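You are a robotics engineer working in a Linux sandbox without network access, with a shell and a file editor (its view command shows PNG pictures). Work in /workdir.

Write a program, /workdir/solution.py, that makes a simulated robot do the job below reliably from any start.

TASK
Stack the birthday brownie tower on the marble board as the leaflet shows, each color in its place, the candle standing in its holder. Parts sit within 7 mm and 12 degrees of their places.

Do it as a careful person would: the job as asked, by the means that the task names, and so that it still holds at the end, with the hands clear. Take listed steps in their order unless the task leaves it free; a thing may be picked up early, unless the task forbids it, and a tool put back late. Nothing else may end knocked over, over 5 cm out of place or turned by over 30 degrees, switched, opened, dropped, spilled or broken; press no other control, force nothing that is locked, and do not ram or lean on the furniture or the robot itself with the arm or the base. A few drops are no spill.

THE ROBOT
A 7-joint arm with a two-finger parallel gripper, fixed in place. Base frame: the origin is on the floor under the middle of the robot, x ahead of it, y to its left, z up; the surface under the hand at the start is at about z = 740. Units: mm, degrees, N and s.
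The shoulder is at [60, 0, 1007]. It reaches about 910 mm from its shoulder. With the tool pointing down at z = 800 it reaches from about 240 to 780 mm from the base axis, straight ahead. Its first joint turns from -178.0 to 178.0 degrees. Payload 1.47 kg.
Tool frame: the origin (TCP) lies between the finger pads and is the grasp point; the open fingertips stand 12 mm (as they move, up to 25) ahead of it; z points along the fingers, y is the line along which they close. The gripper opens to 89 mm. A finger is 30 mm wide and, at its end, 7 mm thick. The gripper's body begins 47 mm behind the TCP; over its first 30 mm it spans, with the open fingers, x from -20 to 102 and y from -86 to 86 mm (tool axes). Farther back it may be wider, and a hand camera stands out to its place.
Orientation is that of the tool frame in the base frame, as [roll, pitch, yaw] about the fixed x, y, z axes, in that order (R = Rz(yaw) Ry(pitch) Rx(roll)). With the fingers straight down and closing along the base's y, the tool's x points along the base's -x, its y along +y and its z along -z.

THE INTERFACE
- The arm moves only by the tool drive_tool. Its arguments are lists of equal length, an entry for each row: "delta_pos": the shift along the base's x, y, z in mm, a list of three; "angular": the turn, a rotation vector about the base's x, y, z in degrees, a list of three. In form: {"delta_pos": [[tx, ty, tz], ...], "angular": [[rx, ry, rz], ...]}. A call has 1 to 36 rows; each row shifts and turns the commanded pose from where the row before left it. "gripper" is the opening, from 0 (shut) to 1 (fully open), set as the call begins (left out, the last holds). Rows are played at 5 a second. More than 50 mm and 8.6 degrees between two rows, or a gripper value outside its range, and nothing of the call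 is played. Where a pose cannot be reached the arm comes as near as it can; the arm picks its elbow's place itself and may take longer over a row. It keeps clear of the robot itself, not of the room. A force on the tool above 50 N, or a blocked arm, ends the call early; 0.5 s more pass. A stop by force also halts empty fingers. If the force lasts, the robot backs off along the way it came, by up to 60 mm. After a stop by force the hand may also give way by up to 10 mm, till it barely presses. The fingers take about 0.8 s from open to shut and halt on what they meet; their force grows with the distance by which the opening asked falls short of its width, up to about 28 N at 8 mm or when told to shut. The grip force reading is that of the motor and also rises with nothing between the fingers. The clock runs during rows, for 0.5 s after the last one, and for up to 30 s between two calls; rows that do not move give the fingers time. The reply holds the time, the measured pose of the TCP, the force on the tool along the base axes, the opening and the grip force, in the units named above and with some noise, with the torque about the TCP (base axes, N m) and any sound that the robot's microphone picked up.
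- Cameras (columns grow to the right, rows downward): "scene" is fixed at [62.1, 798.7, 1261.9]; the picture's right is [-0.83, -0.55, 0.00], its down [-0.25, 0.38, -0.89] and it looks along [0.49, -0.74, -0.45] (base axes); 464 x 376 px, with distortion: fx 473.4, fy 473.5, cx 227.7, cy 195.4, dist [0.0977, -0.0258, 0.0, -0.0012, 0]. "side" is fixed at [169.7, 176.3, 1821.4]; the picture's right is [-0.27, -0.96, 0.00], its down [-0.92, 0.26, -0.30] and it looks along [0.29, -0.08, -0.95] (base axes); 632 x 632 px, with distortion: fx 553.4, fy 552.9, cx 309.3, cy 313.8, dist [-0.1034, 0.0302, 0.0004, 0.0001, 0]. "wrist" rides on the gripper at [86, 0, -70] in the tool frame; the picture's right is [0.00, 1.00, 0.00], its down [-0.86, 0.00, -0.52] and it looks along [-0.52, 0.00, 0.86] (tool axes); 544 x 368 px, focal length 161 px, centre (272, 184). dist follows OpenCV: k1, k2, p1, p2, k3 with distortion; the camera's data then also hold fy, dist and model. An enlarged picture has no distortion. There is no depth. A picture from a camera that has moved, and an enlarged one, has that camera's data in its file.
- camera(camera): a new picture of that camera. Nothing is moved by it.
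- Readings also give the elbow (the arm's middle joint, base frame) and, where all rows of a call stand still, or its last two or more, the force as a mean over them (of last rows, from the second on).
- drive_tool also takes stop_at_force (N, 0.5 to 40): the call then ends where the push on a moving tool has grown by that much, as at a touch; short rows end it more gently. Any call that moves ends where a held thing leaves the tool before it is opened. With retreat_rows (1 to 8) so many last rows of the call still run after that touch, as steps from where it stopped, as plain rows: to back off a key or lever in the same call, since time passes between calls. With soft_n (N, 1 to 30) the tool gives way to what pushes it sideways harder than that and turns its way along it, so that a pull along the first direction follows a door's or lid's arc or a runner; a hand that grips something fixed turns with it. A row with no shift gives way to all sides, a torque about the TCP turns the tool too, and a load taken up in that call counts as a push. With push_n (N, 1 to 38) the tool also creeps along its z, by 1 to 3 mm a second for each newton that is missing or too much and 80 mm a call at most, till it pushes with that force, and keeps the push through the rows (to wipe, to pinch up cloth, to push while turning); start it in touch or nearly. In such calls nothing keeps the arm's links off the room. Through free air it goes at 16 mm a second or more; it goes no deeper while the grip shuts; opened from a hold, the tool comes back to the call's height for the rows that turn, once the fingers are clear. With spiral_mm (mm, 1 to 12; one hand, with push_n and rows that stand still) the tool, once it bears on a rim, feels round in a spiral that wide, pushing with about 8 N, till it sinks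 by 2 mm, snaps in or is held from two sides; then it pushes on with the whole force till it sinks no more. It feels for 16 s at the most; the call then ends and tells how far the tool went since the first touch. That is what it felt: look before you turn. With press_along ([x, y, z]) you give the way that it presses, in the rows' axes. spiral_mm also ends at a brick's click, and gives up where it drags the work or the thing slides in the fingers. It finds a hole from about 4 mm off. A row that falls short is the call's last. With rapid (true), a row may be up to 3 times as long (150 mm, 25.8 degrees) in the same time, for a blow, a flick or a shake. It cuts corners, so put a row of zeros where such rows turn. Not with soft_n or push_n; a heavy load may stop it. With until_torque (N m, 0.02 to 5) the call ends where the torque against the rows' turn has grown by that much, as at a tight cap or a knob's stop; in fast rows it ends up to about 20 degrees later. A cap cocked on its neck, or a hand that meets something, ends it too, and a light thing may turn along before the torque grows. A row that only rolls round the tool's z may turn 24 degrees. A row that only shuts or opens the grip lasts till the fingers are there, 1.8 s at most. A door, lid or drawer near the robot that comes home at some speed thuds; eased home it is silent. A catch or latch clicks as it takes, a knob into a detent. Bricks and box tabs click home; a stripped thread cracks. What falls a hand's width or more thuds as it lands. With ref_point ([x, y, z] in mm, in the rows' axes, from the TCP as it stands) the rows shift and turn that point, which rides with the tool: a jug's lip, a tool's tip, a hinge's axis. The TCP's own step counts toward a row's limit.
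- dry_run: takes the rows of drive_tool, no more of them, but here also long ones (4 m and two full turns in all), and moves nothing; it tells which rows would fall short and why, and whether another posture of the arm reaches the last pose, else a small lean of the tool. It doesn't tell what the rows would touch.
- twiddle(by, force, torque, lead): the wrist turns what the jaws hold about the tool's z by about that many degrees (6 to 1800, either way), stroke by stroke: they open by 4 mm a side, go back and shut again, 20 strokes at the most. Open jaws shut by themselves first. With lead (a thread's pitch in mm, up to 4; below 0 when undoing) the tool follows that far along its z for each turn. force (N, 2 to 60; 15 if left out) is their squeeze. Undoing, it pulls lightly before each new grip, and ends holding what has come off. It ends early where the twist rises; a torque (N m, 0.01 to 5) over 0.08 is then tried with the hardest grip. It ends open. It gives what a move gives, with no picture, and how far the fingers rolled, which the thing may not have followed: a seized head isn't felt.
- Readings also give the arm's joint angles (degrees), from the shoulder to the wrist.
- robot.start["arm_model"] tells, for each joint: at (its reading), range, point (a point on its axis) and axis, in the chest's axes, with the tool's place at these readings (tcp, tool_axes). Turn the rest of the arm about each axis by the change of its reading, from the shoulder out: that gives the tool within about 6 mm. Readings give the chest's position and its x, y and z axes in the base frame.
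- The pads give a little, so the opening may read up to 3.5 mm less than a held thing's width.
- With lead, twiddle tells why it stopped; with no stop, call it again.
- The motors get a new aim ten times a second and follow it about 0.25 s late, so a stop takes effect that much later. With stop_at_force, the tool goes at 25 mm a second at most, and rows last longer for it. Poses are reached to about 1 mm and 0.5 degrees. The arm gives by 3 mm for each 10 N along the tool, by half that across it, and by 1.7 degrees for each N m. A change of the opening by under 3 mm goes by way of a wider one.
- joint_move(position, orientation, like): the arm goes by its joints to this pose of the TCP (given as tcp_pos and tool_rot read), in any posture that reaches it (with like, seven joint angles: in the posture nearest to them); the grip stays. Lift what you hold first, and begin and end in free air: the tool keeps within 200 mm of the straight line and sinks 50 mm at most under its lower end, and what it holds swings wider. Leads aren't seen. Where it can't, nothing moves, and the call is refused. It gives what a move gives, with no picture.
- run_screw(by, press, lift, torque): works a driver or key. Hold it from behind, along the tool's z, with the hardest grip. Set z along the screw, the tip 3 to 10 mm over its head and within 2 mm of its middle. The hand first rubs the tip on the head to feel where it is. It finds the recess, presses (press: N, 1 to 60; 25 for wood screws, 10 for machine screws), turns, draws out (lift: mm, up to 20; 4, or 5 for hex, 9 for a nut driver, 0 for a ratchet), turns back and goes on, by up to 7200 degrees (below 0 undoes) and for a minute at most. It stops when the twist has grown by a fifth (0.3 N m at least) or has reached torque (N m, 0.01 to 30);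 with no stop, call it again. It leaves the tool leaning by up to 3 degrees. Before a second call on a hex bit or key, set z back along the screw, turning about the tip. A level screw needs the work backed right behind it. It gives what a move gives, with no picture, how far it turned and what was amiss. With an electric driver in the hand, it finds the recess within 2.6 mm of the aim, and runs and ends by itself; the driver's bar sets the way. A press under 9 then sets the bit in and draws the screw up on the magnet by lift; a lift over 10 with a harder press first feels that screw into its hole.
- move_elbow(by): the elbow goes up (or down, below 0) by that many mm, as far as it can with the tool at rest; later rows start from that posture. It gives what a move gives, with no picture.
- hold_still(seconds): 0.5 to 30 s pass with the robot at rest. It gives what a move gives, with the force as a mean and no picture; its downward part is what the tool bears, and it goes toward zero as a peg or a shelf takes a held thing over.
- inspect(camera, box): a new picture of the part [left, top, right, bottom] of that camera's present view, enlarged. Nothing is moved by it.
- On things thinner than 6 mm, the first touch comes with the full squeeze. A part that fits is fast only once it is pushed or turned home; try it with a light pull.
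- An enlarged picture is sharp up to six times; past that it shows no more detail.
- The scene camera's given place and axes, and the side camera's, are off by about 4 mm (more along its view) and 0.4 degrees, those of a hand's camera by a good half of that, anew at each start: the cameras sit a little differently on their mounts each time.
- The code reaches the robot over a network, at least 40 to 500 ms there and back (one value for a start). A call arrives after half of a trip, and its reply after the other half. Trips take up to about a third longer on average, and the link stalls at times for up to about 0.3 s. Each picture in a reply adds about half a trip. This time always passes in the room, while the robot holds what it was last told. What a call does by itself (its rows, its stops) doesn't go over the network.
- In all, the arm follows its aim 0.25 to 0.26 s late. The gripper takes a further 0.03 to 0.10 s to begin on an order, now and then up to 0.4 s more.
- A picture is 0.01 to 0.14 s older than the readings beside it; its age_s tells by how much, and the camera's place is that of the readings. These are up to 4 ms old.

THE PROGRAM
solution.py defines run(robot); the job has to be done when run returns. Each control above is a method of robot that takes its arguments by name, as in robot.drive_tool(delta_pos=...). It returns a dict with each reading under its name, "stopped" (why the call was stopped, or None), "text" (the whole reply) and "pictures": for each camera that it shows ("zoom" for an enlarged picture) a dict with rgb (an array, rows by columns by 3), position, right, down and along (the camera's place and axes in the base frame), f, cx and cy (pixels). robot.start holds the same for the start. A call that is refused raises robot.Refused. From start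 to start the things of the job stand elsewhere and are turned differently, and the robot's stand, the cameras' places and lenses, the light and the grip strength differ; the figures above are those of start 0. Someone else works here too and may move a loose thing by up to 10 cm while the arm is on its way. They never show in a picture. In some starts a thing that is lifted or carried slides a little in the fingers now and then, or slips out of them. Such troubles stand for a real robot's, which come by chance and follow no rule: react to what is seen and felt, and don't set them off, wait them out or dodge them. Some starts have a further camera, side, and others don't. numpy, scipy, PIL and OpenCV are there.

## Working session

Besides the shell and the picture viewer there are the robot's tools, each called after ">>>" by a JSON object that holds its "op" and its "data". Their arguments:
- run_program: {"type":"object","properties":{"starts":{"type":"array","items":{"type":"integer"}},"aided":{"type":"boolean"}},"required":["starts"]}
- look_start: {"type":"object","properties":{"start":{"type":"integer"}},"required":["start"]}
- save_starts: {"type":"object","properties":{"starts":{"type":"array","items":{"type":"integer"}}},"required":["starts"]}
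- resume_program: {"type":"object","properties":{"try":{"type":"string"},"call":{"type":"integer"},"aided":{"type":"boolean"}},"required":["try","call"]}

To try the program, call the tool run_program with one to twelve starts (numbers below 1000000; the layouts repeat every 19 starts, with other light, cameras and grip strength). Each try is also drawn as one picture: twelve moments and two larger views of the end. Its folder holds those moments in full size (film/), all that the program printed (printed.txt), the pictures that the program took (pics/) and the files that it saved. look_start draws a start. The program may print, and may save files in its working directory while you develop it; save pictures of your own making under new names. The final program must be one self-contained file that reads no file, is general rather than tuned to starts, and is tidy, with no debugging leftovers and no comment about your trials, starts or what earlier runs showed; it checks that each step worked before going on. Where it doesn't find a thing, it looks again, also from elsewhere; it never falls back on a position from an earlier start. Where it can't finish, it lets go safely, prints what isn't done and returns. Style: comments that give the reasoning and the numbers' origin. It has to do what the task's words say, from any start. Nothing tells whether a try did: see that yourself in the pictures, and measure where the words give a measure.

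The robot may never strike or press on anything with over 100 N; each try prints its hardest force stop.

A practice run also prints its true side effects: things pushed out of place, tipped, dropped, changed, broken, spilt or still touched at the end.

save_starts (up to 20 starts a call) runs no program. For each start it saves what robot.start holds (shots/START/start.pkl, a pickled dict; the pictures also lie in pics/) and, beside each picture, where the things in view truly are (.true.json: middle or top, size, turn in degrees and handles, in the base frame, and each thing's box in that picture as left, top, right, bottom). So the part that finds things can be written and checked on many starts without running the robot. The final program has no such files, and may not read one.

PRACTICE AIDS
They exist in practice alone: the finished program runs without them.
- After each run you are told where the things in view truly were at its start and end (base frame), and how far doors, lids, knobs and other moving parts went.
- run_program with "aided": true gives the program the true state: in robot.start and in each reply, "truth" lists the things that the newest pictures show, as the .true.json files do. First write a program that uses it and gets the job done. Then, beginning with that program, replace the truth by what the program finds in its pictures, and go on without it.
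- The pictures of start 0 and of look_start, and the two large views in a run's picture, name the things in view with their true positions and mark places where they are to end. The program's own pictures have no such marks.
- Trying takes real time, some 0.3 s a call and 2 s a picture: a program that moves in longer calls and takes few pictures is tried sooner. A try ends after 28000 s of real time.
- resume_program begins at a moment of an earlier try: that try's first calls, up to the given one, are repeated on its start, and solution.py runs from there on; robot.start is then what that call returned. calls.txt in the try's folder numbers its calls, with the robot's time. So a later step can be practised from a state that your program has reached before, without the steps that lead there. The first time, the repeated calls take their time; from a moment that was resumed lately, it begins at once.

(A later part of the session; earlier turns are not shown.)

```bash
cd /workdir; ls; wc -l src/*.py solution.py; cat dev/build.sh; cat src/a_shapes.py
```

```text
__pycache__
dev
pics
runs
sheet.py
shots
solution.py
src
start0
   202 src/a_shapes.py
   266 src/b_sight.py
   125 src/c_arm.py
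   769 src/d_job.py
  1432 solution.py
  2794 total
#!/bin/bash
cd /workdir; cat src/a_shapes.py src/b_sight.py src/c_arm.py src/d_job.py > dev/prog.py
if [ "$1" = final ]; then cp dev/prog.py solution.py; else cat dev/prog.py dev/debug.py $1 > solution.py; fi
python3 -m py_compile solution.py
"""Stacks the birthday brownie tower on the marble board, with holder and candle.

The program keeps a model of everything on the table as simple solids. It places each
solid by fitting its outline to the colours in the pictures, plans the hand's way against
the same solids, and always does the first step of the leaflet that the model shows as
not done. So a thing that was moved or has slipped is simply found and fetched again.

Units: mm, degrees, N. A pose of the hand is [x, y, z, yaw, tilt]: at yaw 0 the fingers
close along y with the camera on the far side, and tilt swings the fingertips towards
the camera's side. The line of closing is always level.
"""
import collections
import copy
import heapq
import itertools
from contextlib import suppress
from functools import partial

import cv2
import numpy as np
from scipy.ndimage import map_coordinates
from scipy.optimize import least_squares, minimize
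from scipy.spatial.transform import Rotation

X, Y, Z = np.eye(3)
CORNERS = np.array(list(itertools.product((-1.0, 1.0), repeat=3)))


class Mishap(Exception):
    """A step did not turn out as planned; the text says what was seen or felt."""


# ---------------------------------------------------------------- geometry

def turn(vector):
    """Rotation matrix of a rotation vector in degrees."""
    return cv2.Rodrigues(np.radians(np.asarray(vector, float)))[0]


def attitude(yaw, tilt):
    return turn(Z * yaw) @ turn(Y * -tilt) @ np.diag([1.0, -1.0, -1.0])


def heading(yaw):
    return turn(Z * yaw)[:, 0]


def bearing(vector):
    return np.degrees(np.arctan2(vector[1], vector[0]))


def wrap(angle, period=360):
    return (angle + period / 2) % period - period / 2


def raised(pose, height):
    return pose + [0, 0, height, 0, 0]


def apart(a, b):
    """Level distance between two points."""
    return np.hypot(a[0] - b[0], a[1] - b[1])


def block(half, bevel=0.0, level=0.0):
    """Corner points of a block with bevelled edges."""
    return np.vstack([CORNERS * (np.array(half) - bevel * (1 - axis)) for axis in (X, Y, Z)]) + Z * level


def lathe(*rings):
    """Points of a convex round solid, from (radius, level) pairs."""
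    return np.array([heading(a) * radius + Z * level for radius, level in rings for a in range(0, 360, 20)])


def gap(ours, theirs):
    """Least gap between two lists of boxes (centre, axes, half size), by separating axes."""
    pairs = np.indices((len(ours), len(theirs))).reshape(2, -1)
    (ca, ra, ha), (cb, rb, hb) = ([np.array(field)[index] for field in zip(*boxes)]
                                  for boxes, index in zip((ours, theirs), pairs))
    rows_a, rows_b = ra.transpose(0, 2, 1), rb.transpose(0, 2, 1)
    crossed = np.cross(rows_a[:, :, None], rows_b[:, None]).reshape(-1, 9, 3)
    axes = np.concatenate([rows_a, rows_b, crossed], axis=1)
    length = np.linalg.norm(axes, axis=2)
    room = (abs(axes @ (cb - ca)[..., None]) - abs(axes @ ra) @ ha[..., None] - abs(axes @ rb) @ hb[..., None])[..., 0]
    return np.where(length > 0.01, room / (length + 1e-9), -np.inf).max(axis=1).min()


# ---------------------------------------------------------------- the things

# Sizes of the kit, as measured in enlarged pictures.
SIDE, HIGH = 42.0, 28.0         # a square
PITCH, CELL = 57.0, 47.0        # the gold outlines on the board
SQUARE_HALF = (SIDE / 2, SIDE / 2, HIGH / 2)
SQUARE = block((20.5, 20.5, 13.6), bevel=1.8)   # its rounded, lumpy outline shows a little smaller
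SQUARES = ("fudge", "blondie", "red", "iced")
PINS = ("holder", "candle")

# For each kind: half its size, and its convex parts with their colours. The origin is the
# middle and z is up. The holder's flange has its underside at the origin.
KINDS = {
    "fudge": (SQUARE_HALF, [("brown", SQUARE)]),
    "blondie": (SQUARE_HALF, [("yellow", SQUARE)]),
    "red": (SQUARE_HALF, [("red", SQUARE)]),
    "iced": (SQUARE_HALF, [("brown", SQUARE), ("white", block((20, 20, 0.3), level=13.4))]),
    "holder": ((11, 11, 15), [("pink", lathe((0.6, -15), (2, -10), (2, 0))),
                              ("pink", lathe((10.4, 0), (10.4, 2.5))),
                              ("pink", lathe((6.5, 2.5), (6.5, 15)))]),
    "candle": ((3.5, 3.5, 30), [("blue", lathe((2.5, -30), (3.3, -29), (3.3, 25.5), (1, 30)))]),
    "hole": ((3.7, 3.7, 0), [("dark", lathe((3.7, 0)))]),
    "stand": ((50, 20, 11), [("yellow", block((50, 20, 11)))]),
    "board": ((105, 105, 9), [("white", block((105, 105, 9)))]),
    # An A3 card that leans back by 30 degrees on a folded foot; its box takes in all behind it.
    "leaflet": ((80, 210, 148.5), [("white", np.array([(x, y, z) for y in (-210, 210)
                                                       for x, z in ((-80, -148.5), (-80, 148.5), (80, -56))]))]),
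}

# The leaflet's steps 2 to 6 in their order: kind, steps of the grid away from the robot
# and to its left, layer.
PLAN = [("fudge", 0, 0, 0),
        ("blondie", 1, 0, 0), ("blondie", -1, 0, 0), ("blondie", 0, 1, 0), ("blondie", 0, -1, 0),
        ("fudge", 1, 1, 0), ("fudge", 1, -1, 0), ("fudge", -1, 1, 0), ("fudge", -1, -1, 0),
        ("fudge", 0.5, 0.5, 1), ("red", 0.5, -0.5, 1), ("fudge", -0.5, -0.5, 1), ("red", -0.5, 0.5, 1),
        ("iced", 0, 0, 2)]


class Body:
    """A thing of some kind at some place."""

    def __init__(self, kind, centre, axes=np.eye(3), floor=-np.inf):
        self.kind, self.centre, self.axes = kind, np.array(centre, float), axes
        self.half = np.array(KINDS[kind][0], float)
        self.floor = floor      # what is below this level is stuck in a hole, out of sight
        self.match = 0.0        # of the last fit: overlap of outline and colour, 0 to 1
        self.seen = 0.0         # of the last fit: the share of the outline that the best view had in sight
        self.sure = False       # whether it is known how it lies

    def moved(self, shift, spin=(0, 0, 0)):
        other = copy.copy(self)
        other.centre, other.axes = self.centre + shift, turn(spin) @ self.axes
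        return other

    def become(self, other):
        vars(self).update(vars(other))

    def parts(self):
        return [(colour, np.maximum(points @ self.axes.T + self.centre, [-np.inf, -np.inf, self.floor]))
                for colour, points in KINDS[self.kind][1]]

    def along(self, level):
        """The point on its own upright axis at this level."""
        return self.centre + self.axes[:, 2] * level

    @property
    def mouth(self):
        """The middle of its upper face."""
        return self.along(self.half[2])

    @property
    def box(self):
        return self.centre, self.axes, self.half

    @property
    def top(self):
        return self.centre[2] + abs(self.axes[2]) @ self.half

    @property
    def bottom(self):
        return max(2 * self.centre[2] - self.top, self.floor)

    @property
    def yaw(self):
        return bearing(self.axes[:, 0])

    @property
    def lean(self):
        """Angle from upright."""
        return np.degrees(np.arccos(np.clip(self.axes[2, 2], -1, 1)))


def fingertip(width):
    """How far the fingertips stand ahead of the TCP (felt by touching the table)."""
    return np.interp(width, [0, 12, 42, 50, 60, 89], [25, 25.3, 24, 23.2, 21.2, 12.5])


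def hand_boxes(position, axes, width):
    """The hand as boxes, measured in side views: those that the wrist camera can see, and those behind it."""
    tip, inner = fingertip(width), width / 2
    finger = [(15, 0, 7, tip - 42, tip),            # blade
              (10, 0, 14, tip - 42, tip - 7.5),     # rib on its back
              (15, 2, 22, tip - 55, tip - 30),      # knuckle
              (15, 6, 45, -47, tip - 50)]           # link
    spans = [((-x, side * (inner + y0), z0), (x, side * (inner + y1), z1))
             for x, y0, y1, z0, z1 in finger for side in (1, -1)]
    spans.append(((-20, -45, -55), (20, 45, -38)))  # palm
    elbows = 55 + 0.35 * width
    behind = [((-10, -elbows, -85), (10, elbows, -35)),     # the links' outer joints
              ((-38, -52, -280), (38, 52, -55)),            # body and wrist
              ((-57, -18, -125), (108, 18, -58))]           # the camera on its stalk, and a box opposite
    return [[(position + axes @ np.mean(span, axis=0), axes, abs(np.subtract(*span)) / 2) for span in group]
            for group in (spans, behind)]
```

```bash
cd /workdir; cat src/b_sight.py
```

```text
# ---------------------------------------------------------------- sight

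# Colours, taken relative to the board's white paper so that light and colour cast drop out:
# u = log(red / green), v = log(green / blue), light = log(red). Each limit lies midway
# between the colours it parts (table u -0.17, v -0.14; parchment 0.05, 0.15; fudge 0.11 to
# 0.36, up to 0.2; blondie and wood 0.2, 0.4; red 0.5 and more, 0; pink 0.6, -0.3; candle
# -0.4 and less in both). A pixel has the colour where all the margins are above zero.
COLOURS = {
    "brown": lambda u, v, light: (u - 0.08, 0.47 - u, v + 0.12, (-0.5 - light) / 4,
                                  0.6 * u + 0.035 - v + 0.1 * np.clip(-1.3 - light, 0, 2)),
    "yellow": lambda u, v, light: (u - 0.09, 0.5 - u, v - 0.23, v - 0.6 * u - 0.1),
    "red": lambda u, v, light: (u - 0.45, v + 0.17),
    "white": lambda u, v, light: (u + v + 0.15 + light.clip(0), 0.1 - u, 0.085 - v, (light + 1.1) / 4),
    "pink": lambda u, v, light: (u - 0.22, -0.1 - v),
    "blue": lambda u, v, light: ((-0.55 - u - v) / 2,),
    "table": lambda u, v, light: (-0.15 - u - v, u + v + 0.6),
    "dark": lambda u, v, light: ((-1.3 - light) / 8,),
}
SOFTNESS = 0.04     # about the grain of u and v in dark places

# Ways in which a fit may shift (first three) and turn a body, each with its first step.
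SLIDE = [[4, 0, 0, 0, 0, 0], [0, 4, 0, 0, 0, 0]]
RISE = [[0, 0, 4, 0, 0, 0]]
SPIN = [[0, 0, 0, 0, 0, 8]]
TIP = [[0, 0, 0, 8, 0, 0], [0, 0, 0, 0, 8, 0]]


class View:
    """A picture with its camera's place. The camera's axes are the rows right, down, along."""

    def __init__(self, picture, position, axes, white, hand=()):
        self.rgb = cv2.GaussianBlur(picture["rgb"].astype(np.float32), (0, 0), 0.8)
        self.position, self.axes, self.white = position, axes, white
        self.hand = [CORNERS * half @ turned.T + centre for centre, turned, half in hand]
        self.f = picture["f"]
        self.middle = np.array([picture["cx"], picture["cy"]]) - 0.5    # pixel centres are at whole numbers
        self.maps = {}

    def project(self, points):
        local = (points - self.position) @ self.axes.T
        return local[..., :2] / np.maximum(local[..., 2:], 1.0) * self.f + self.middle

    def cast(self, pixels, level):
        """Where the rays through these pixels meet a level plane."""
        rays = np.c_[(pixels - self.middle) / self.f, np.ones(len(pixels))] @ self.axes
        return self.position + rays * ((level - self.position[2]) / rays[:, 2:])

    def distance(self, point):
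        return np.linalg.norm(point - self.position)

    def scale(self, point):
        """Pixels to the mm at this point."""
        return self.f / max((point - self.position) @ self.axes[2], 20.0)

    def sample(self, image, points):
        """The image's values where these points show; 0 outside the picture."""
        pixels = self.project(points)
        return map_coordinates(image, [pixels[..., 1], pixels[..., 0]], order=1)

    def logs(self):
        red, green, blue = np.moveaxis(np.log((self.rgb + 4) / (self.white + 4)), 2, 0).astype(np.float32)
        return red - green, green - blue, red

    def colour(self, name):
        """+1 where a pixel has that colour, -1 where it has not."""
        if name not in self.maps:
            self.maps[name] = np.clip(np.min(COLOURS[name](*self.logs()), axis=0) / SOFTNESS, -1, 1)
        return self.maps[name]

    def cover(self, solids, margin=0.0):
        """Mask of the pixels that these convex solids cover, widened by a margin in mm."""
        mask = np.zeros(self.rgb.shape[:2], np.uint8)
        for points in solids:
            # What lies behind the camera is cut off, 10 mm in front of the lens.
            depth = (points - self.position) @ self.axes[2] - 10
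            i, j = np.nonzero((depth[:, None] > 0) & (depth <= 0))
            cuts = points[i] + (points[j] - points[i]) * (depth[i] / (depth[i] - depth[j]))[:, None]
            points = np.vstack([points[depth > 0], cuts])
            if len(points):
                hull = cv2.convexHull(np.rint(self.project(points)).astype(np.int32))
                cv2.fillConvexPoly(mask, hull, 1)
                cv2.polylines(mask, [hull], True, 1, int(np.clip(2 * margin * self.scale(points.mean(axis=0)), 1, 60)))
        return mask > 0

    def evidence(self, name, others, body=None):
        """The colour's map, cleared where it says nothing about the body: on the hand, on
        other things of that colour, and where things in front may hide it."""
        def in_front(other):
            nearer = self.distance(other.centre) < self.distance(body.centre)
            return other.top > body.bottom + 4 and (nearer or other.bottom > body.top - 4)

        votes = self.colour(name).copy()
        fronts = [other for other in others if body is not None and in_front(other)]
        hidden = self.cover([points for other in fronts for _, points in other.parts()], 1)
        votes[hidden] = np.maximum(votes[hidden], 0)
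        explained = np.zeros(votes.shape, bool)
        printed = body is None or body.kind not in PINS     # the leaflet shows all, but the pins only as specks
        for other in sorted(others, key=lambda other: (other.bottom // 12, -self.distance(other.centre))):
            for colour, points in other.parts():
                if colour == name or (printed and other.kind == "leaflet"):
                    explained |= self.cover([points], 2)
                else:
                    explained &= ~self.cover([points])
        votes[explained & (votes > 0)] = 0
        votes[self.cover(self.hand, 0.3)] = 0
        return votes


class Window:
    """The part of a view round one body, resampled so that every fit costs about the same."""
    SIZE = 160

    def __init__(self, view, body, others, margin):
        self.view = view
        self.colours = sorted({colour for colour, _ in KINDS[body.kind][1]})
        pixels = view.project(np.vstack([points for _, points in body.parts()]))
        limit = view.rgb.shape[1::-1]
        low, high = np.clip(pixels.min(axis=0), 0, limit), np.clip(pixels.max(axis=0), 0, limit)
        span = max(high - low) + 2 * margin * view.scale(body.centre)
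        self.corner, self.zoom = (low + high - span) / 2, self.SIZE / span
        warp = np.c_[np.eye(2), -self.corner] * self.zoom
        self.votes = np.dstack([cv2.warpAffine(view.evidence(name, others, body), warp, (self.SIZE, self.SIZE))
                                for name in self.colours])
        self.area = max(self.paint(body).sum(), 100.0)

    def paint(self, body):
        """The body as it would show, a layer for each colour, the nearer parts on top."""
        canvas = np.zeros(self.votes.shape, np.uint8)
        parts = body.parts()
        if len(self.colours) > 1:
            parts.sort(key=lambda part: -self.view.distance(part[1].mean(axis=0)))
        for colour, points in parts:
            sixteenths = (self.view.project(points) - self.corner) * self.zoom * 16
            cv2.fillConvexPoly(canvas, cv2.convexHull(sixteenths.astype(np.int32)),
                               [255 * (name == colour) for name in self.colours], cv2.LINE_AA, 4)
        return canvas * np.float32(1 / 255)

    def score(self, body):
        return np.vdot(self.paint(body), self.votes) / self.area

    def tally(self, body):
        """Areas: coloured inside the outline, in sight inside it, coloured just outside it."""
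        inside = self.paint(body)
        reach = 2 * int(max(2, 6 * self.view.scale(body.centre) * self.zoom)) + 1
        whole = inside.sum(axis=2)
        ring = (cv2.dilate(whole, np.ones((reach, reach))) - whole)[..., None]
        coloured = np.maximum(self.votes, 0)
        return np.array([(inside * coloured).sum(), (inside * abs(self.votes)).sum(), (ring * coloured).sum()]) / self.area


def fit(guesses, views, others, freedoms, margin=15, stiffness=0.001):
    """Moves a body till its outline best covers its colour in all the views, and returns the
    best outcome of these first guesses. The stiffness keeps it where the views can't tell."""
    windows = [Window(view, guesses[0], others, margin) for view in views]
    freedoms = np.array(freedoms, float)

    def settle(guess, size, fineness):
        def placed(steps):
            return guess.moved(*np.split(steps @ freedoms, 2))

        def cost(steps):
            body = placed(steps)
            return stiffness * steps @ steps - np.mean([window.score(body) for window in windows])

        steps = np.zeros(len(freedoms))
        for spread in size:     # a fresh simplex gets the search out of a narrow valley
            simplex = steps + spread * np.vstack([np.zeros_like(steps), np.eye(len(steps))])
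            best = minimize(cost, steps, method="Nelder-Mead",
                            options={"initial_simplex": simplex, "xatol": fineness, "fatol": 1.0})
            steps = best.x
        return best.fun, placed(steps)

    if len(guesses) > 1:
        guesses = [min((settle(guess, [1.5], 0.15) for guess in guesses), key=lambda outcome: outcome[0])[1]]
    body = settle(guesses[0], [1.0, -0.4], 0.02)[1]
    coloured, in_sight, spilt = np.transpose([window.tally(body) for window in windows])
    body.match, body.seen = coloured.sum() / (in_sight.sum() + spilt.sum() + 1e-6), in_sight.max()
    return body


def crust_side(square, views, others):
    """Above 0 if the crust is on the square's own upper face, below 0 if it is on the opposite
    one. The darkest third of a crust is a net of cracks, in pieces of 20 mm and more across;
    that of any other face is specks, in clumps of less than 15 mm."""
    steps = np.arange(-17, 17.1, 0.5)
    votes = []
    for view, side in itertools.product(views, (1, -1)):
        middle = square.along(side * HIGH / 2)
        face = middle + steps[:, None, None] * square.axes[:, 0] + steps[:, None] * square.axes[:, 1]
        frontal = side * square.axes[:, 2] @ (view.position - middle) > 0.55 * view.distance(middle)
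        if frontal and view.sample(view.evidence(square.parts()[0][0], others, square), face).mean() > 0.5:
            dark = cv2.morphologyEx(view.sample(view.logs()[2], face), cv2.MORPH_BLACKHAT, np.ones((9, 9)))
            *_, width, height, area = cv2.connectedComponentsWithStats(np.uint8(dark >= np.percentile(dark, 70)))[2][1:].T
            votes.append(side * (np.average(np.hypot(width, height) / 2, weights=area) - 17.5))
    return np.mean(votes or [0])


def peaks(views, colours, others, size, levels):
    """Yields the places where all views show a patch of these colours, best first."""
    cell = 3.0
    grid = np.stack(np.meshgrid(np.arange(330, 1000, cell), np.arange(-620, 620, cell), 0.0, indexing="ij"), -1)[:, :, 0]
    votes = [np.max([view.evidence(name, others) for name in colours], axis=0).clip(0) for view in views]
    width = int(size / cell) | 1
    layers = []
    for level in levels:
        total = sum(cv2.remap(vote, view.project(grid + Z * level).astype(np.float32), None, cv2.INTER_LINEAR)
                    for view, vote in zip(views, votes))
        # Rays through like things in a row also meet in the air, so the lower place counts more.
        layers.append(cv2.blur(total / len(views), (width, width)) * (1 - 0.001 * (level - levels[0])))
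    layers = np.array(layers)
    while layers.max() > 0.5 / len(views):
        k, i, j = np.unravel_index(layers.argmax(), layers.shape)
        yield grid[i, j] + Z * levels[k]
        layers[:, np.linalg.norm(grid - grid[i, j], axis=2) < 30] = -1


def find_board(view, table):
    """The board is the white square frame, 210 mm across, with no white just outside it."""
    cell = 4.0
    grid = np.stack(np.meshgrid(np.arange(250, 1000, cell), np.arange(-450, 450, cell), table + 18.0, indexing="ij"), -1)[:, :, 0]
    white = view.sample(view.colour("white"), grid)
    offsets = (np.moveaxis(np.indices((81, 81)), 0, 2) - 40) * cell
    outcomes = []
    for yaw in range(-45, 45, 5):
        ring = abs(offsets @ turn(Z * yaw)[:2, :2]).max(axis=2)
        frame, outside = (ring > 82) & (ring < 102), (ring > 108) & (ring < 118)
        score = cv2.filter2D(white, -1, frame / frame.sum() - outside / outside.sum())
        outcomes.append((score.max(), yaw, score.argmax()))
    _, yaw, index = max(outcomes)
    return fit([Body("board", grid.reshape(-1, 3)[index] - Z * 9, turn(Z * yaw))], [view], [], SLIDE + SPIN)


def grid_marks():
    """Points on the gold outlines and the directions across them, in the board's frame."""
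    cells, sides = (-PITCH, 0, PITCH), (-CELL / 2, CELL / 2)
    marks = np.array([(a + side, b + step, 9) for a in cells for b in cells for side in sides for step in range(-16, 17, 8)])
    return np.vstack([marks, marks[:, [1, 0, 2]]]), np.repeat([X, Y], len(marks), axis=0)


def find_marks(view, board):
    """Finds the gold outlines near where the board should have them: (which marks, pixels)."""
    marks, across = grid_marks()
    offsets = np.arange(-16, 16.01, 0.25)
    lines = marks[:, None] + across[:, None] * offsets[:, None]
    gold = view.logs()[1]
    gold[view.cover(view.hand, 3)] = np.nan
    profile = np.mean([view.sample(gold, (lines + np.cross(across, Z)[:, None] * step) @ board.axes.T + board.centre)
                       for step in (-3, -1.5, 0, 1.5, 3)], axis=0)
    # A line is yellower than the paper 2 mm to either side of it.
    ridge = np.nan_to_num(profile - np.maximum(np.roll(profile, 8, 1), np.roll(profile, -8, 1))).clip(0)
    ridge[:, abs(offsets) > 14] = 0
    # Lines are only 10 mm apart, so all of one direction first vote on a common shift.
    for group in (across[:, 0] == 1, across[:, 1] == 1):
        common = offsets[np.convolve(ridge[group].sum(axis=0), np.hanning(13), "same").argmax()]
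        ridge[group] *= abs(offsets - common) < 4
    found = ridge.max(axis=1) > max(0.012, 0.2 * np.percentile(ridge.max(axis=1), 80))
    weights = (ridge - 0.3 * ridge.max(axis=1, keepdims=True)).clip(0)[found]
    spots = marks[found] + across[found] * (weights @ offsets / weights.sum(axis=1))[:, None]
    return found, view.project(spots @ board.axes.T + board.centre)


def paper_colour(view, board):
    spots = np.array([(a, b, 9) for a in np.arange(-70, 71, 7) for b in np.arange(-70, 71, 7)]) @ board.axes.T + board.centre
    return np.array([np.median(view.sample(view.rgb[..., k], spots)) for k in range(3)])
```

```bash
cd /workdir; cat src/c_arm.py; sed -n 1,330p src/d_job.py
```

```text
# ---------------------------------------------------------------- the arm

class Arm:
    """Moves the hand through poses and takes its pictures."""
    OPEN = 89.0
    HOME = np.array([430.0, 0.0, 1020.0, 0.0, 0.0])

    def __init__(self, robot):
        self.robot, self.state = robot, robot.start
        picture = robot.start["pictures"]["wrist"]
        # The wrist camera in the tool's frame; calibrating corrects both.
        self.lens = self.axes.T @ (picture["position"] - self.position)
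        self.sight = Rotation.from_matrix(self.camera_axes(picture) @ self.axes).as_matrix()
        self.white = {}
        self.aim = self.aim_axes = None     # the commanded pose, from which rows count

    @staticmethod
    def camera_axes(picture):
        return np.array([picture["right"], picture["down"], picture["along"]])

    @property
    def position(self):
        return np.array(self.state["tcp_pos"], float)

    @property
    def axes(self):
        return Rotation.from_euler("xyz", self.state["tool_rot"], degrees=True).as_matrix()

    @property
    def width(self):
        return self.state["gripper_width"]

    @property
    def wound(self):
        """Where two joints turn about nearly the same line, 1 and 3 or 5 and 7, they creep in
        opposite ways, till one of them is at its end."""
        angles = self.state["joint angles"]
        return abs(angles[2]) > 60 or abs(angles[4]) > 90

    def unfold(self):
        """Goes home, to the posture with the elbow up and joints 1, 3, 5 and 7 in the middle."""
        self.state = self.robot.joint_move(position=self.HOME[:3].tolist(), orientation=[180, 0, 0],
                                           like=[0, -20, 0, 130, 0, 70, 0])
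        self.aim, self.aim_axes = self.HOME.copy(), attitude(0, 0)

    def waypoints(self, targets, step, swing):
        poses = [self.aim]
        for target, length in zip(targets, np.broadcast_to(step, len(targets))):
            change = target - poses[-1]
            count = int(np.ceil(max(np.linalg.norm(change[:3]) / length, np.linalg.norm(change[3:]) / swing, 1)))
            poses += list(poses[-1] + change * np.arange(1, count + 1)[:, None] / count)
        return poses[1:]

    def rows(self, poses):
        axes = [self.aim_axes] + [attitude(*pose[3:]) for pose in poses]
        return {"delta_pos": np.diff([self.aim] + poses, axis=0)[:, :3].tolist(),
                "angular": [Rotation.from_matrix(b @ a.T).as_rotvec(degrees=True).tolist() for a, b in zip(axes, axes[1:])]}

    def can_reach(self, targets):
        return not self.robot.dry_run(**self.rows(self.waypoints(targets, 150, 30)[:36])).get("would fall short")

    def move(self, *targets, step=45, rest=2, opening=None, feel=None):
        """Goes through these poses in straight lines; step is the mm a row, for all or for each.
        With feel (N) it stops at a touch and then returns True."""
        poses = self.waypoints(targets, step, 8)
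        poses += [(poses or [self.aim])[-1]] * rest     # the arm follows late and needs these rows to settle
        options = {} if opening is None else {"gripper": opening / self.OPEN}
        if feel:
            options["stop_at_force"] = feel
        for first in range(0, len(poses), 36):
            batch = poses[first:first + 36]
            self.state = self.robot.drive_tool(**self.rows(batch), **options)
            self.aim, self.aim_axes = batch[-1].copy(), attitude(*batch[-1][3:])
            stopped = self.state["stopped"]
            if stopped:
                touched = feel and "as was asked" in stopped
                self.take_aim(batch[0][3], keep_line=touched)
                if touched:
                    return True
                raise Mishap(stopped)
        # After a fast move the arm stays up to 4 mm from its aim; a slow one brings it within 1 mm.
        if np.linalg.norm(self.position - self.aim[:3]) > 10 or "out of reach" in self.state["text"]:
            self.take_aim(self.aim[3])
            raise Mishap("the arm fell short of its goal")
        return False

    def take_aim(self, yaw, keep_line=False):
        """After a stop the commanded pose is known only from the readings."""
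        if keep_line:
            self.aim[2] = self.position[2]
            return
        self.state = self.robot.hold_still(seconds=0.5)
        self.aim_axes = self.axes
        yaw += wrap(bearing(self.axes[:, 1]) + 90 - yaw)
        fingers = self.axes[:, 2]
        self.aim = np.r_[self.position, yaw, np.degrees(np.arctan2(fingers @ heading(yaw), -fingers[2]))]

    def grip(self, opening):
        self.move(rest=1, opening=opening)

    def look(self, point=None, radius=None, camera="wrist"):
        """A new view, enlarged to show about this radius (mm) round the point."""
        def view_of(picture):
            if camera == "wrist":
                place = self.position + self.axes @ self.lens, self.sight @ self.axes.T
            else:
                place = picture["position"], self.camera_axes(picture)
            return View(picture, *place, self.white.get(camera), hand_boxes(self.position, self.axes, self.width)[0])

        if point is None:
            return view_of(self.robot.camera(camera=camera)["pictures"][camera])
        whole = view_of(self.robot.start["pictures"][camera])
        size = np.array(whole.rgb.shape[1::-1])
        half = size / 2 * np.clip(radius * whole.scale(point) / (size[1] / 2), 1 / 6, 1)    # sharp up to six times
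        middle = np.clip(whole.project(point), half, size - half)
        box = [int(round(edge)) for edge in (*(middle - half), *(middle + half))]
        return view_of(self.robot.inspect(camera=camera, box=box)["pictures"]["zoom"])

    def facing(self, point, yaw, tilt, distance, ahead=8):
        """The pose that has the point at this distance from the camera, so many degrees
        above the picture's middle, where the fingers don't hide it."""
        ray = self.sight[2] * np.cos(np.radians(ahead)) - self.sight[1] * np.sin(np.radians(ahead))
        return np.r_[point - attitude(yaw, tilt) @ (self.lens + ray * distance), yaw, tilt]


# ---------------------------------------------------------------- the job

# A way to take or set down a thing: the pose, the pose to come down from, the fingers' opening.
Option = collections.namedtuple("Option", "cost pose above opening body")


class Job:
    DEEP, SHALLOW = 14.0, 6.5   # how far the fingers reach down a square; only their last 7.5 mm are thin
    CEILING = 1130.0
    TILTS = (-30, 40)           # beyond these, the camera or the wrist comes too near the table

    def __init__(self, robot):
        self.arm = Arm(robot)
        self.table = 740.0      # as the robot's description gives it, till it is measured
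        self.board = None
        self.things = []        # all that has been found, but for the load
        self.load = None        # what the hand holds, in the tool's frame
        self.bare = []          # places on the bare table, where a thing can be set aside
        self.taken = None       # the option by which the load was taken
        self.failed = []        # the poses of grasps that failed
        self.trued = [0] * len(PLAN)

    def others(self, *bodies):
        return [thing for thing in self.things if thing not in bodies]

    def all_of(self, kind):
        return [thing for thing in self.things if thing.kind == kind]

    def floor_at(self, point, body=None):
        """Level of the highest flat thing under this point."""
        return max([self.table] + [thing.top for thing in self.others(body)
                                   if abs(thing.axes[2, 2]) > 0.98 and thing.kind != "candle" and thing.centre[2] < point[2]
                                   and all(abs((point - thing.centre) @ thing.axes)[:2] < thing.half[:2])])

    def on_board(self, body):
        return all(abs((body.centre - self.board.centre) @ self.board.axes)[:2] < self.board.half[:2] + 10)

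    def uppermost(self, body):
        """The body, or else what has to be taken off it first."""
        for other in self.others(body):
            if (other.kind in SQUARES + PINS and other.centre[2] > body.centre[2] + 10
                    and gap([other.box], [body.moved(Z * 6).box]) < -3):
                return self.uppermost(other)
        return body

    # ------------------------------------------------------------ getting about

    def carried(self, pose=None):
        """The load in the room, with the hand at that pose or where it is now."""
        position, axes = (self.arm.position, self.arm.axes) if pose is None else (pose[:3], attitude(*pose[3:]))
        return Body(self.load.kind, position + axes @ self.load.centre, axes @ self.load.axes)

    def clearance(self, pose, opening, aim_at=None):
        """Room round the hand and its load. With a body to take or set down, that doesn't count."""
        ours = sum(hand_boxes(pose[:3], attitude(*pose[3:]), opening), [])
        if self.load and aim_at is None:
            ours.append(self.carried(pose).box)
        # The table and all that is beneath the body count as 4 mm lower: the fingertips may go right down to them.
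        table = (np.array([700, 0, self.table - 104]), np.eye(3), np.array([500, 900, 100]))
        return gap(ours, [table] + [(thing.centre - Z * 4 * bool(aim_at and thing.top < aim_at.centre[2]), *thing.box[1:])
                                    for thing in self.others(aim_at)])

    def route(self, pose, opening):
        """Up, across and down, no higher than it takes to pass everything by 14 mm, which is as
        far as a load can slide in the fingers. At a pinch 4 mm will do."""
        start = self.arm.aim
        count = int(max(apart(start, pose) / 25, abs(pose - start)[3:].max() / 10)) + 2
        for room, level in itertools.product((14, 4), np.arange(min(start[2], pose[2]), self.CEILING, 8)):
            ends = [raised(end, max(0, level - end[2])) for end in (start, pose)]
            if all(self.clearance(point, opening) > room for point in np.linspace(*ends, count)):
                return ends + [pose]
        return None

    def travel(self, pose, opening=Arm.OPEN, rest=2):
        """Goes to a pose. Empty fingers take this opening on the way."""
        way = self.route(pose, self.arm.width if self.load else opening)
        if way is None:
            raise Mishap("no clear way for the hand")
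        self.arm.move(*way, opening=None if self.load else opening, rest=rest)

    def go_home(self):
        try:
            self.travel(self.arm.HOME)
        except Mishap:
            # A joint is at its end. The joint move sinks by 50 mm at most, so from this height it is safe.
            if self.arm.position[2] < self.table + 200:
                raise
        self.arm.unfold()

    def unwind(self):
        if self.arm.wound:
            self.go_home()

    def cheapest(self, options, wanted):
        """The cheapest option that is clear and within reach. Less room than wanted adds to the cost."""
        queue = sorted((option.cost, order, False, option) for order, option in enumerate(options))
        too_far = set()
        while queue:
            cost, order, weighed, option = heapq.heappop(queue)
            stance = (id(option.body), *np.round(option.pose[3:]))
            if stance in too_far:
                continue
            if not weighed:
                room = self.clearance(option.pose, option.opening, option.body)
                if room > 0.5:
                    heapq.heappush(queue, (cost + 6 * max(0, wanted - room), order, True, option))
                continue
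            way = self.route(option.above, option.opening)
            if way and self.arm.can_reach(way + [option.pose]):
                return option
            too_far.add(stance)
        return None

    # ------------------------------------------------------------ finding things

    def look(self, point, radius):
        """A view of the room from the wrist; what the load hides counts as unseen."""
        view = self.arm.look(point, radius)
        if self.load:
            view.hand += [points for _, points in self.carried().parts()]
        return view

    def overview(self, x, y, yaw=0, radius=265):
        """A picture from 350 mm above this place; at a tilt of 31 the camera looks straight down."""
        below = np.array([x, y, self.table])
        self.unwind()
        self.travel(self.arm.facing(below, yaw, 31, 350, ahead=0))
        return self.look(below + heading(yaw) * 110, radius)

    def locate_board(self):
        for x, y in ((560, 0), (520, 200), (520, -200)):
            view = self.overview(x, y, radius=400)
            if view.white is None:
                # Till the paper is found, the brightest part of the picture stands for white.
                pixels = view.rgb.reshape(-1, 3)
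                view.white = np.median(pixels[pixels[:, 2] > np.percentile(pixels[:, 2], 95)], axis=0)
            board = find_board(view, self.table)
            if board.match > 0.5:
                break
        else:
            raise Mishap("the board is not to be seen")
        if self.board is None:
            self.board = board
            self.things.append(board)
            self.arm.white["wrist"] = paper_colour(view, board)
            self.arm.white["scene"] = paper_colour(self.arm.look(board.centre, 150, "scene"), board)
        # If the board was moved, it was turned by the least that fits, and what stood on it went along.
        riders = [thing for thing in self.others(self.board) if thing.kind in SQUARES + PINS and self.on_board(thing)]
        board = fit([board], [view], self.others(self.board, *riders), SLIDE + SPIN)
        pivot, spin = self.board.centre, Z * wrap(board.yaw - self.board.yaw, 90)
        for thing in [self.board] + riders:
            thing.become(thing.moved(board.centre + turn(spin) @ (thing.centre - pivot) - thing.centre, spin))

    def calibrate(self):
        """The wrist camera sits up to 4 mm and half a degree from its given place. Views of the
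        empty board's outlines from five sides give its true place, and the board's with it."""
        arm, shots = self.arm, []
        for yaw, tilt in ((-80, 30), (-60, 0), (0, 10), (60, 0), (80, 30)):
            self.travel(arm.facing(self.board.along(9), yaw, tilt, 240, ahead=12))
            view = arm.look(self.board.along(9), 115)
            shots.append((view, arm.position, arm.axes, *find_marks(view, self.board)))
        marks, across = grid_marks()

        def corrected(change):
            return arm.lens + change[:3], arm.sight @ turn(change[3:6]), self.board.moved(change[6:9], Z * change[9])

        def misses(change):
            lens, sight, board = corrected(change)
            errors = []
            for view, position, axes, found, pixels in shots:
                view.position, view.axes = position + axes @ lens, sight @ axes.T
                spots = (view.cast(pixels, board.top) - board.centre) @ board.axes
                errors.append(((spots - marks[found]) * across[found]).sum(axis=1))
            return np.concatenate(errors)

        if min(len(pixels) for *_, pixels in shots) < 60:
            raise Mishap("the board's outlines are not where the board was")
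        best = least_squares(misses, np.zeros(10), loss="soft_l1", f_scale=0.2)
        if np.percentile(abs(best.fun), 85) > 0.5:
            raise Mishap("the views of the board disagree")
        arm.lens, arm.sight, board = corrected(best.x)
        self.board.become(board)
        self.table = board.bottom
        # The exposure varies, and the paper's colour is truest where it is least bright.
        arm.white["wrist"] = min((paper_colour(view, board) for view, *_ in shots), key=sum)

    def find_leaflet(self, views):
        """The leaflet is in the hand's way and has pictures of squares, so its place matters."""
        lean = turn(Y * 30)
        guesses = [Body("leaflet", [self.board.centre[0] + x, y, self.table] + lean @ [80, 0, 148.5], lean)
                   for y in (100, -100, 300) for x in (160, 260)]
        return fit(guesses, views, [self.board], np.array(SLIDE + SPIN) * [6, 6, 1, 1, 1, 1], margin=250)

    def attitudes(self, kind, point, anyhow):
        """First guesses at how a thing of this kind stands there, or with anyhow, lies there."""
        if kind == "stand":
            return [Body(kind, [*point[:2], self.table + 11], turn(Z * yaw)) for yaw in range(0, 180, 30)]
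        if kind in PINS:
            floor = self.floor_at(point + Z * 8)
            guesses = [Body(kind, [*point[:2], floor + (0 if kind == "holder" else 14)], floor=floor)]
            # A fallen holder rests on its flange and one end, or stands on its head.
            leans = {"holder": (55, 110, 180), "candle": (90,)}[kind]
            poses = [turn(Z * yaw) @ turn(Y * lean) for lean in leans for yaw in range(0, 360, 45)]
        else:
            guesses = [Body(kind, point, turn(Z * yaw)) for yaw in (0, 30, 60)]
            poses = [turn(Z * yaw) @ turn(Y * 90) for yaw in range(0, 360 if kind == "iced" else 180, 45)]
            poses += [turn(Z * yaw) @ turn(Y * 180) for yaw in (0, 45) if kind == "iced"]
        return guesses + [Body(kind, point, axes) for axes in poses if anyhow]

    def search(self, kind, views, least):
        """The best fit for one more thing of this kind among the patches that nothing explains, if
        it is at least that good. Half an outline would fit many things, so it counts for less."""
        colours = {colour for colour, _ in KINDS[kind][1]}
        size = {"holder": 12, "candle": 3, "stand": 60}.get(kind, 30)
        levels = self.table + (np.arange(4, 150, 8) if kind in PINS else np.arange(16, 110, 14))
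        best = None
        for point in itertools.islice(peaks(views, colours, self.things, size, levels), 8):
            if kind in PINS:
                # They are too small to judge from so high up, and nothing else has their colours.
                return Body(kind, point)
            if kind in SQUARES:
                # Height is told poorly from here, so it is taken from what lies beneath; trays are 4 mm thick.
                point[2] = max(self.floor_at(point), self.table + 4) + HIGH / 2
            for anyhow in (False, True)[:1 if kind == "stand" else 2]:
                body = fit(self.attitudes(kind, point, anyhow), views, self.things, SLIDE + SPIN, margin=40)
                quality = body.match * min(1, body.seen / 0.8)
                # At first all lies as it was laid out. What turns up later may have tumbled.
                body.sure = kind == "stand" or (quality > 0.8 and not anyhow and not self.bare)
                if quality > 0.83:
                    return body
                if quality > least:
                    best, least = body, quality
        return best

    def find_bare(self, views):
        """The places within easy reach that have only table for 50 mm around."""
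        patch = np.array([(x, y, 0) for x in range(-50, 51, 10) for y in range(-50, 51, 10)])
        spots = [np.array([x, y, self.table]) for x in range(380, 720, 30) for y in range(-420, 421, 30) if np.hypot(x, y) < 720]
        votes = [view.evidence("table", []) for view in views]
        return [Body("fudge", spot + Z * HIGH / 2, self.board.axes) for spot in spots
                if np.max([view.sample(vote, spot + patch) for view, vote in zip(views, votes)], axis=0).mean() > 0.9]

    def survey(self):
        """Looks over the whole table: keeps what is still in its place and searches for the rest."""
        views = [self.overview(*place) for place in ((450, -250, -60), (560, -260), (560, 0), (560, 260), (450, 250, 60))]
        if not self.board_stays(views):
            self.locate_board()
        for leaflet in self.all_of("leaflet"):
            self.things.remove(leaflet)
        self.things.append(self.find_leaflet(views))
        # The tower's squares hide one another, so they are judged in close views only.
        for thing in self.others(self.board, *self.all_of("leaflet"), *self.built()):
            if not (thing.sure and self.refit(thing, views, noise=6)):
                self.things.remove(thing)
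        # Clear finds come first, so that the wooden stand isn't taken for a blondie. Where something
        # is still missing after that, there are further views from the far side.
        for least, places in ((0.8, []), (0.4, [(680, 250), (680, -250)])):
            views += [self.overview(*place) for place in places]
            for kind in self.missing():
                body = self.search(kind, views, 0.6 if kind == "stand" else least)
                if body:
                    self.things.append(body)
            if not self.missing():
                break
        self.bare = self.bare or self.find_bare(views)
        for thing in self.others():
            if thing.kind in SQUARES + PINS and self.on_board(thing) and not thing.sure:
                self.examine(thing)

    def missing(self):
        kit = [*PINS, *(kind for kind, *_ in PLAN), "stand"]
        for thing in self.things + [self.load] * bool(self.load):
            if thing.kind in kit:
                kit.remove(thing.kind)
        return kit

    def board_stays(self, views, *before):
        """Shadows on the board shift this fit by up to 6 mm, so only twice that counts as a move."""
        board = fit([self.board], views, self.others(self.board) + list(before), SLIDE + SPIN)
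        return board.seen < 0.05 or (board.match > 0.6 and apart(board.centre, self.board.centre) < 12
                                     and abs(board.yaw - self.board.yaw) < 6)

    def refit(self, body, views, noise=0.0, rise=False):
        """Whether the body is still about where it was. Its place is brought up to date, unless
        the change is no more than the noise of these views (mm)."""
        found = fit([body], views, self.others(body), SLIDE + SPIN + (RISE if rise else []))
        if found.seen < 0.2:
            return noise > 0
        if found.match < (0.75 if body.kind in SQUARES else 0.5) or np.linalg.norm(found.centre - body.centre) > 12:
            return False
        if max(apart(found.centre, body.centre), abs(wrap(found.yaw - body.yaw)) / 2) >= noise:
            body.become(found)
        return True

    def examine(self, body):
        """Slanted close views from three sides tell how a thing lies. The camera looks back at
        a near thing, and out at a far one."""
        views = []
        outward = bearing(body.centre)
        self.unwind()
        for yaw, tilt, ahead in ((-75, -15, 8), (0, 0, 8), (75, -15, 8), (-50, 20, 38), (50, 20, 38), (0, 20, 38),
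                                 (-25, 30, 32), (25, 30, 32)):
            pose = self.arm.facing(body.centre, outward + yaw, tilt, 190, ahead)
            if len(views) < 3 and self.cheapest([Option(0, pose, pose, self.arm.OPEN, None)], 0):
                self.travel(pose)
                views.append(self.look(body.centre, 60))
        if len(views) < 2:
            raise Mishap(f"no close view of the {body.kind}")
        self.things.remove(body)
        freedoms = SLIDE + RISE + TIP + SPIN
        found = fit(self.attitudes(body.kind, body.centre, False), views, self.things, freedoms, margin=25)
        # From above, a holder on its head looks much like an upright one, but its flange is off the floor.
        seated = body.kind == "holder" and abs(found.centre[2] - found.floor) < 3
        if found.match < (0.8 if seated else 0.92) or found.lean > 10:
            fallen = fit(self.attitudes(body.kind, found.centre, True), views, self.things, freedoms, margin=45)
            if fallen.match > found.match + (0.02 if found.lean < 10 else -0.02):
                found = fallen
        # A plain square has the same outline upside down. Where the crust can't be made out, it is where it was expected.
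        if body.kind in SQUARES[:3] and crust_side(found, views, self.things) + 2 * found.axes[:, 2] @ body.axes[:, 2] < 0:
            found.axes = found.axes * [1, -1, -1]
        if found.lean < 6:
            # So small a lean is within the fit's error: the thing stands upright.
            found.axes = turn(Z * found.yaw)
            found = fit([found], views, self.things, SLIDE + RISE + SPIN)
        if found.match < (0.8 if body.kind in SQUARES[:3] else 0.6):
            raise Mishap(f"the {body.kind} is not where it seemed to be")
        body.become(found)
        body.sure = True
        self.things.append(body)
```

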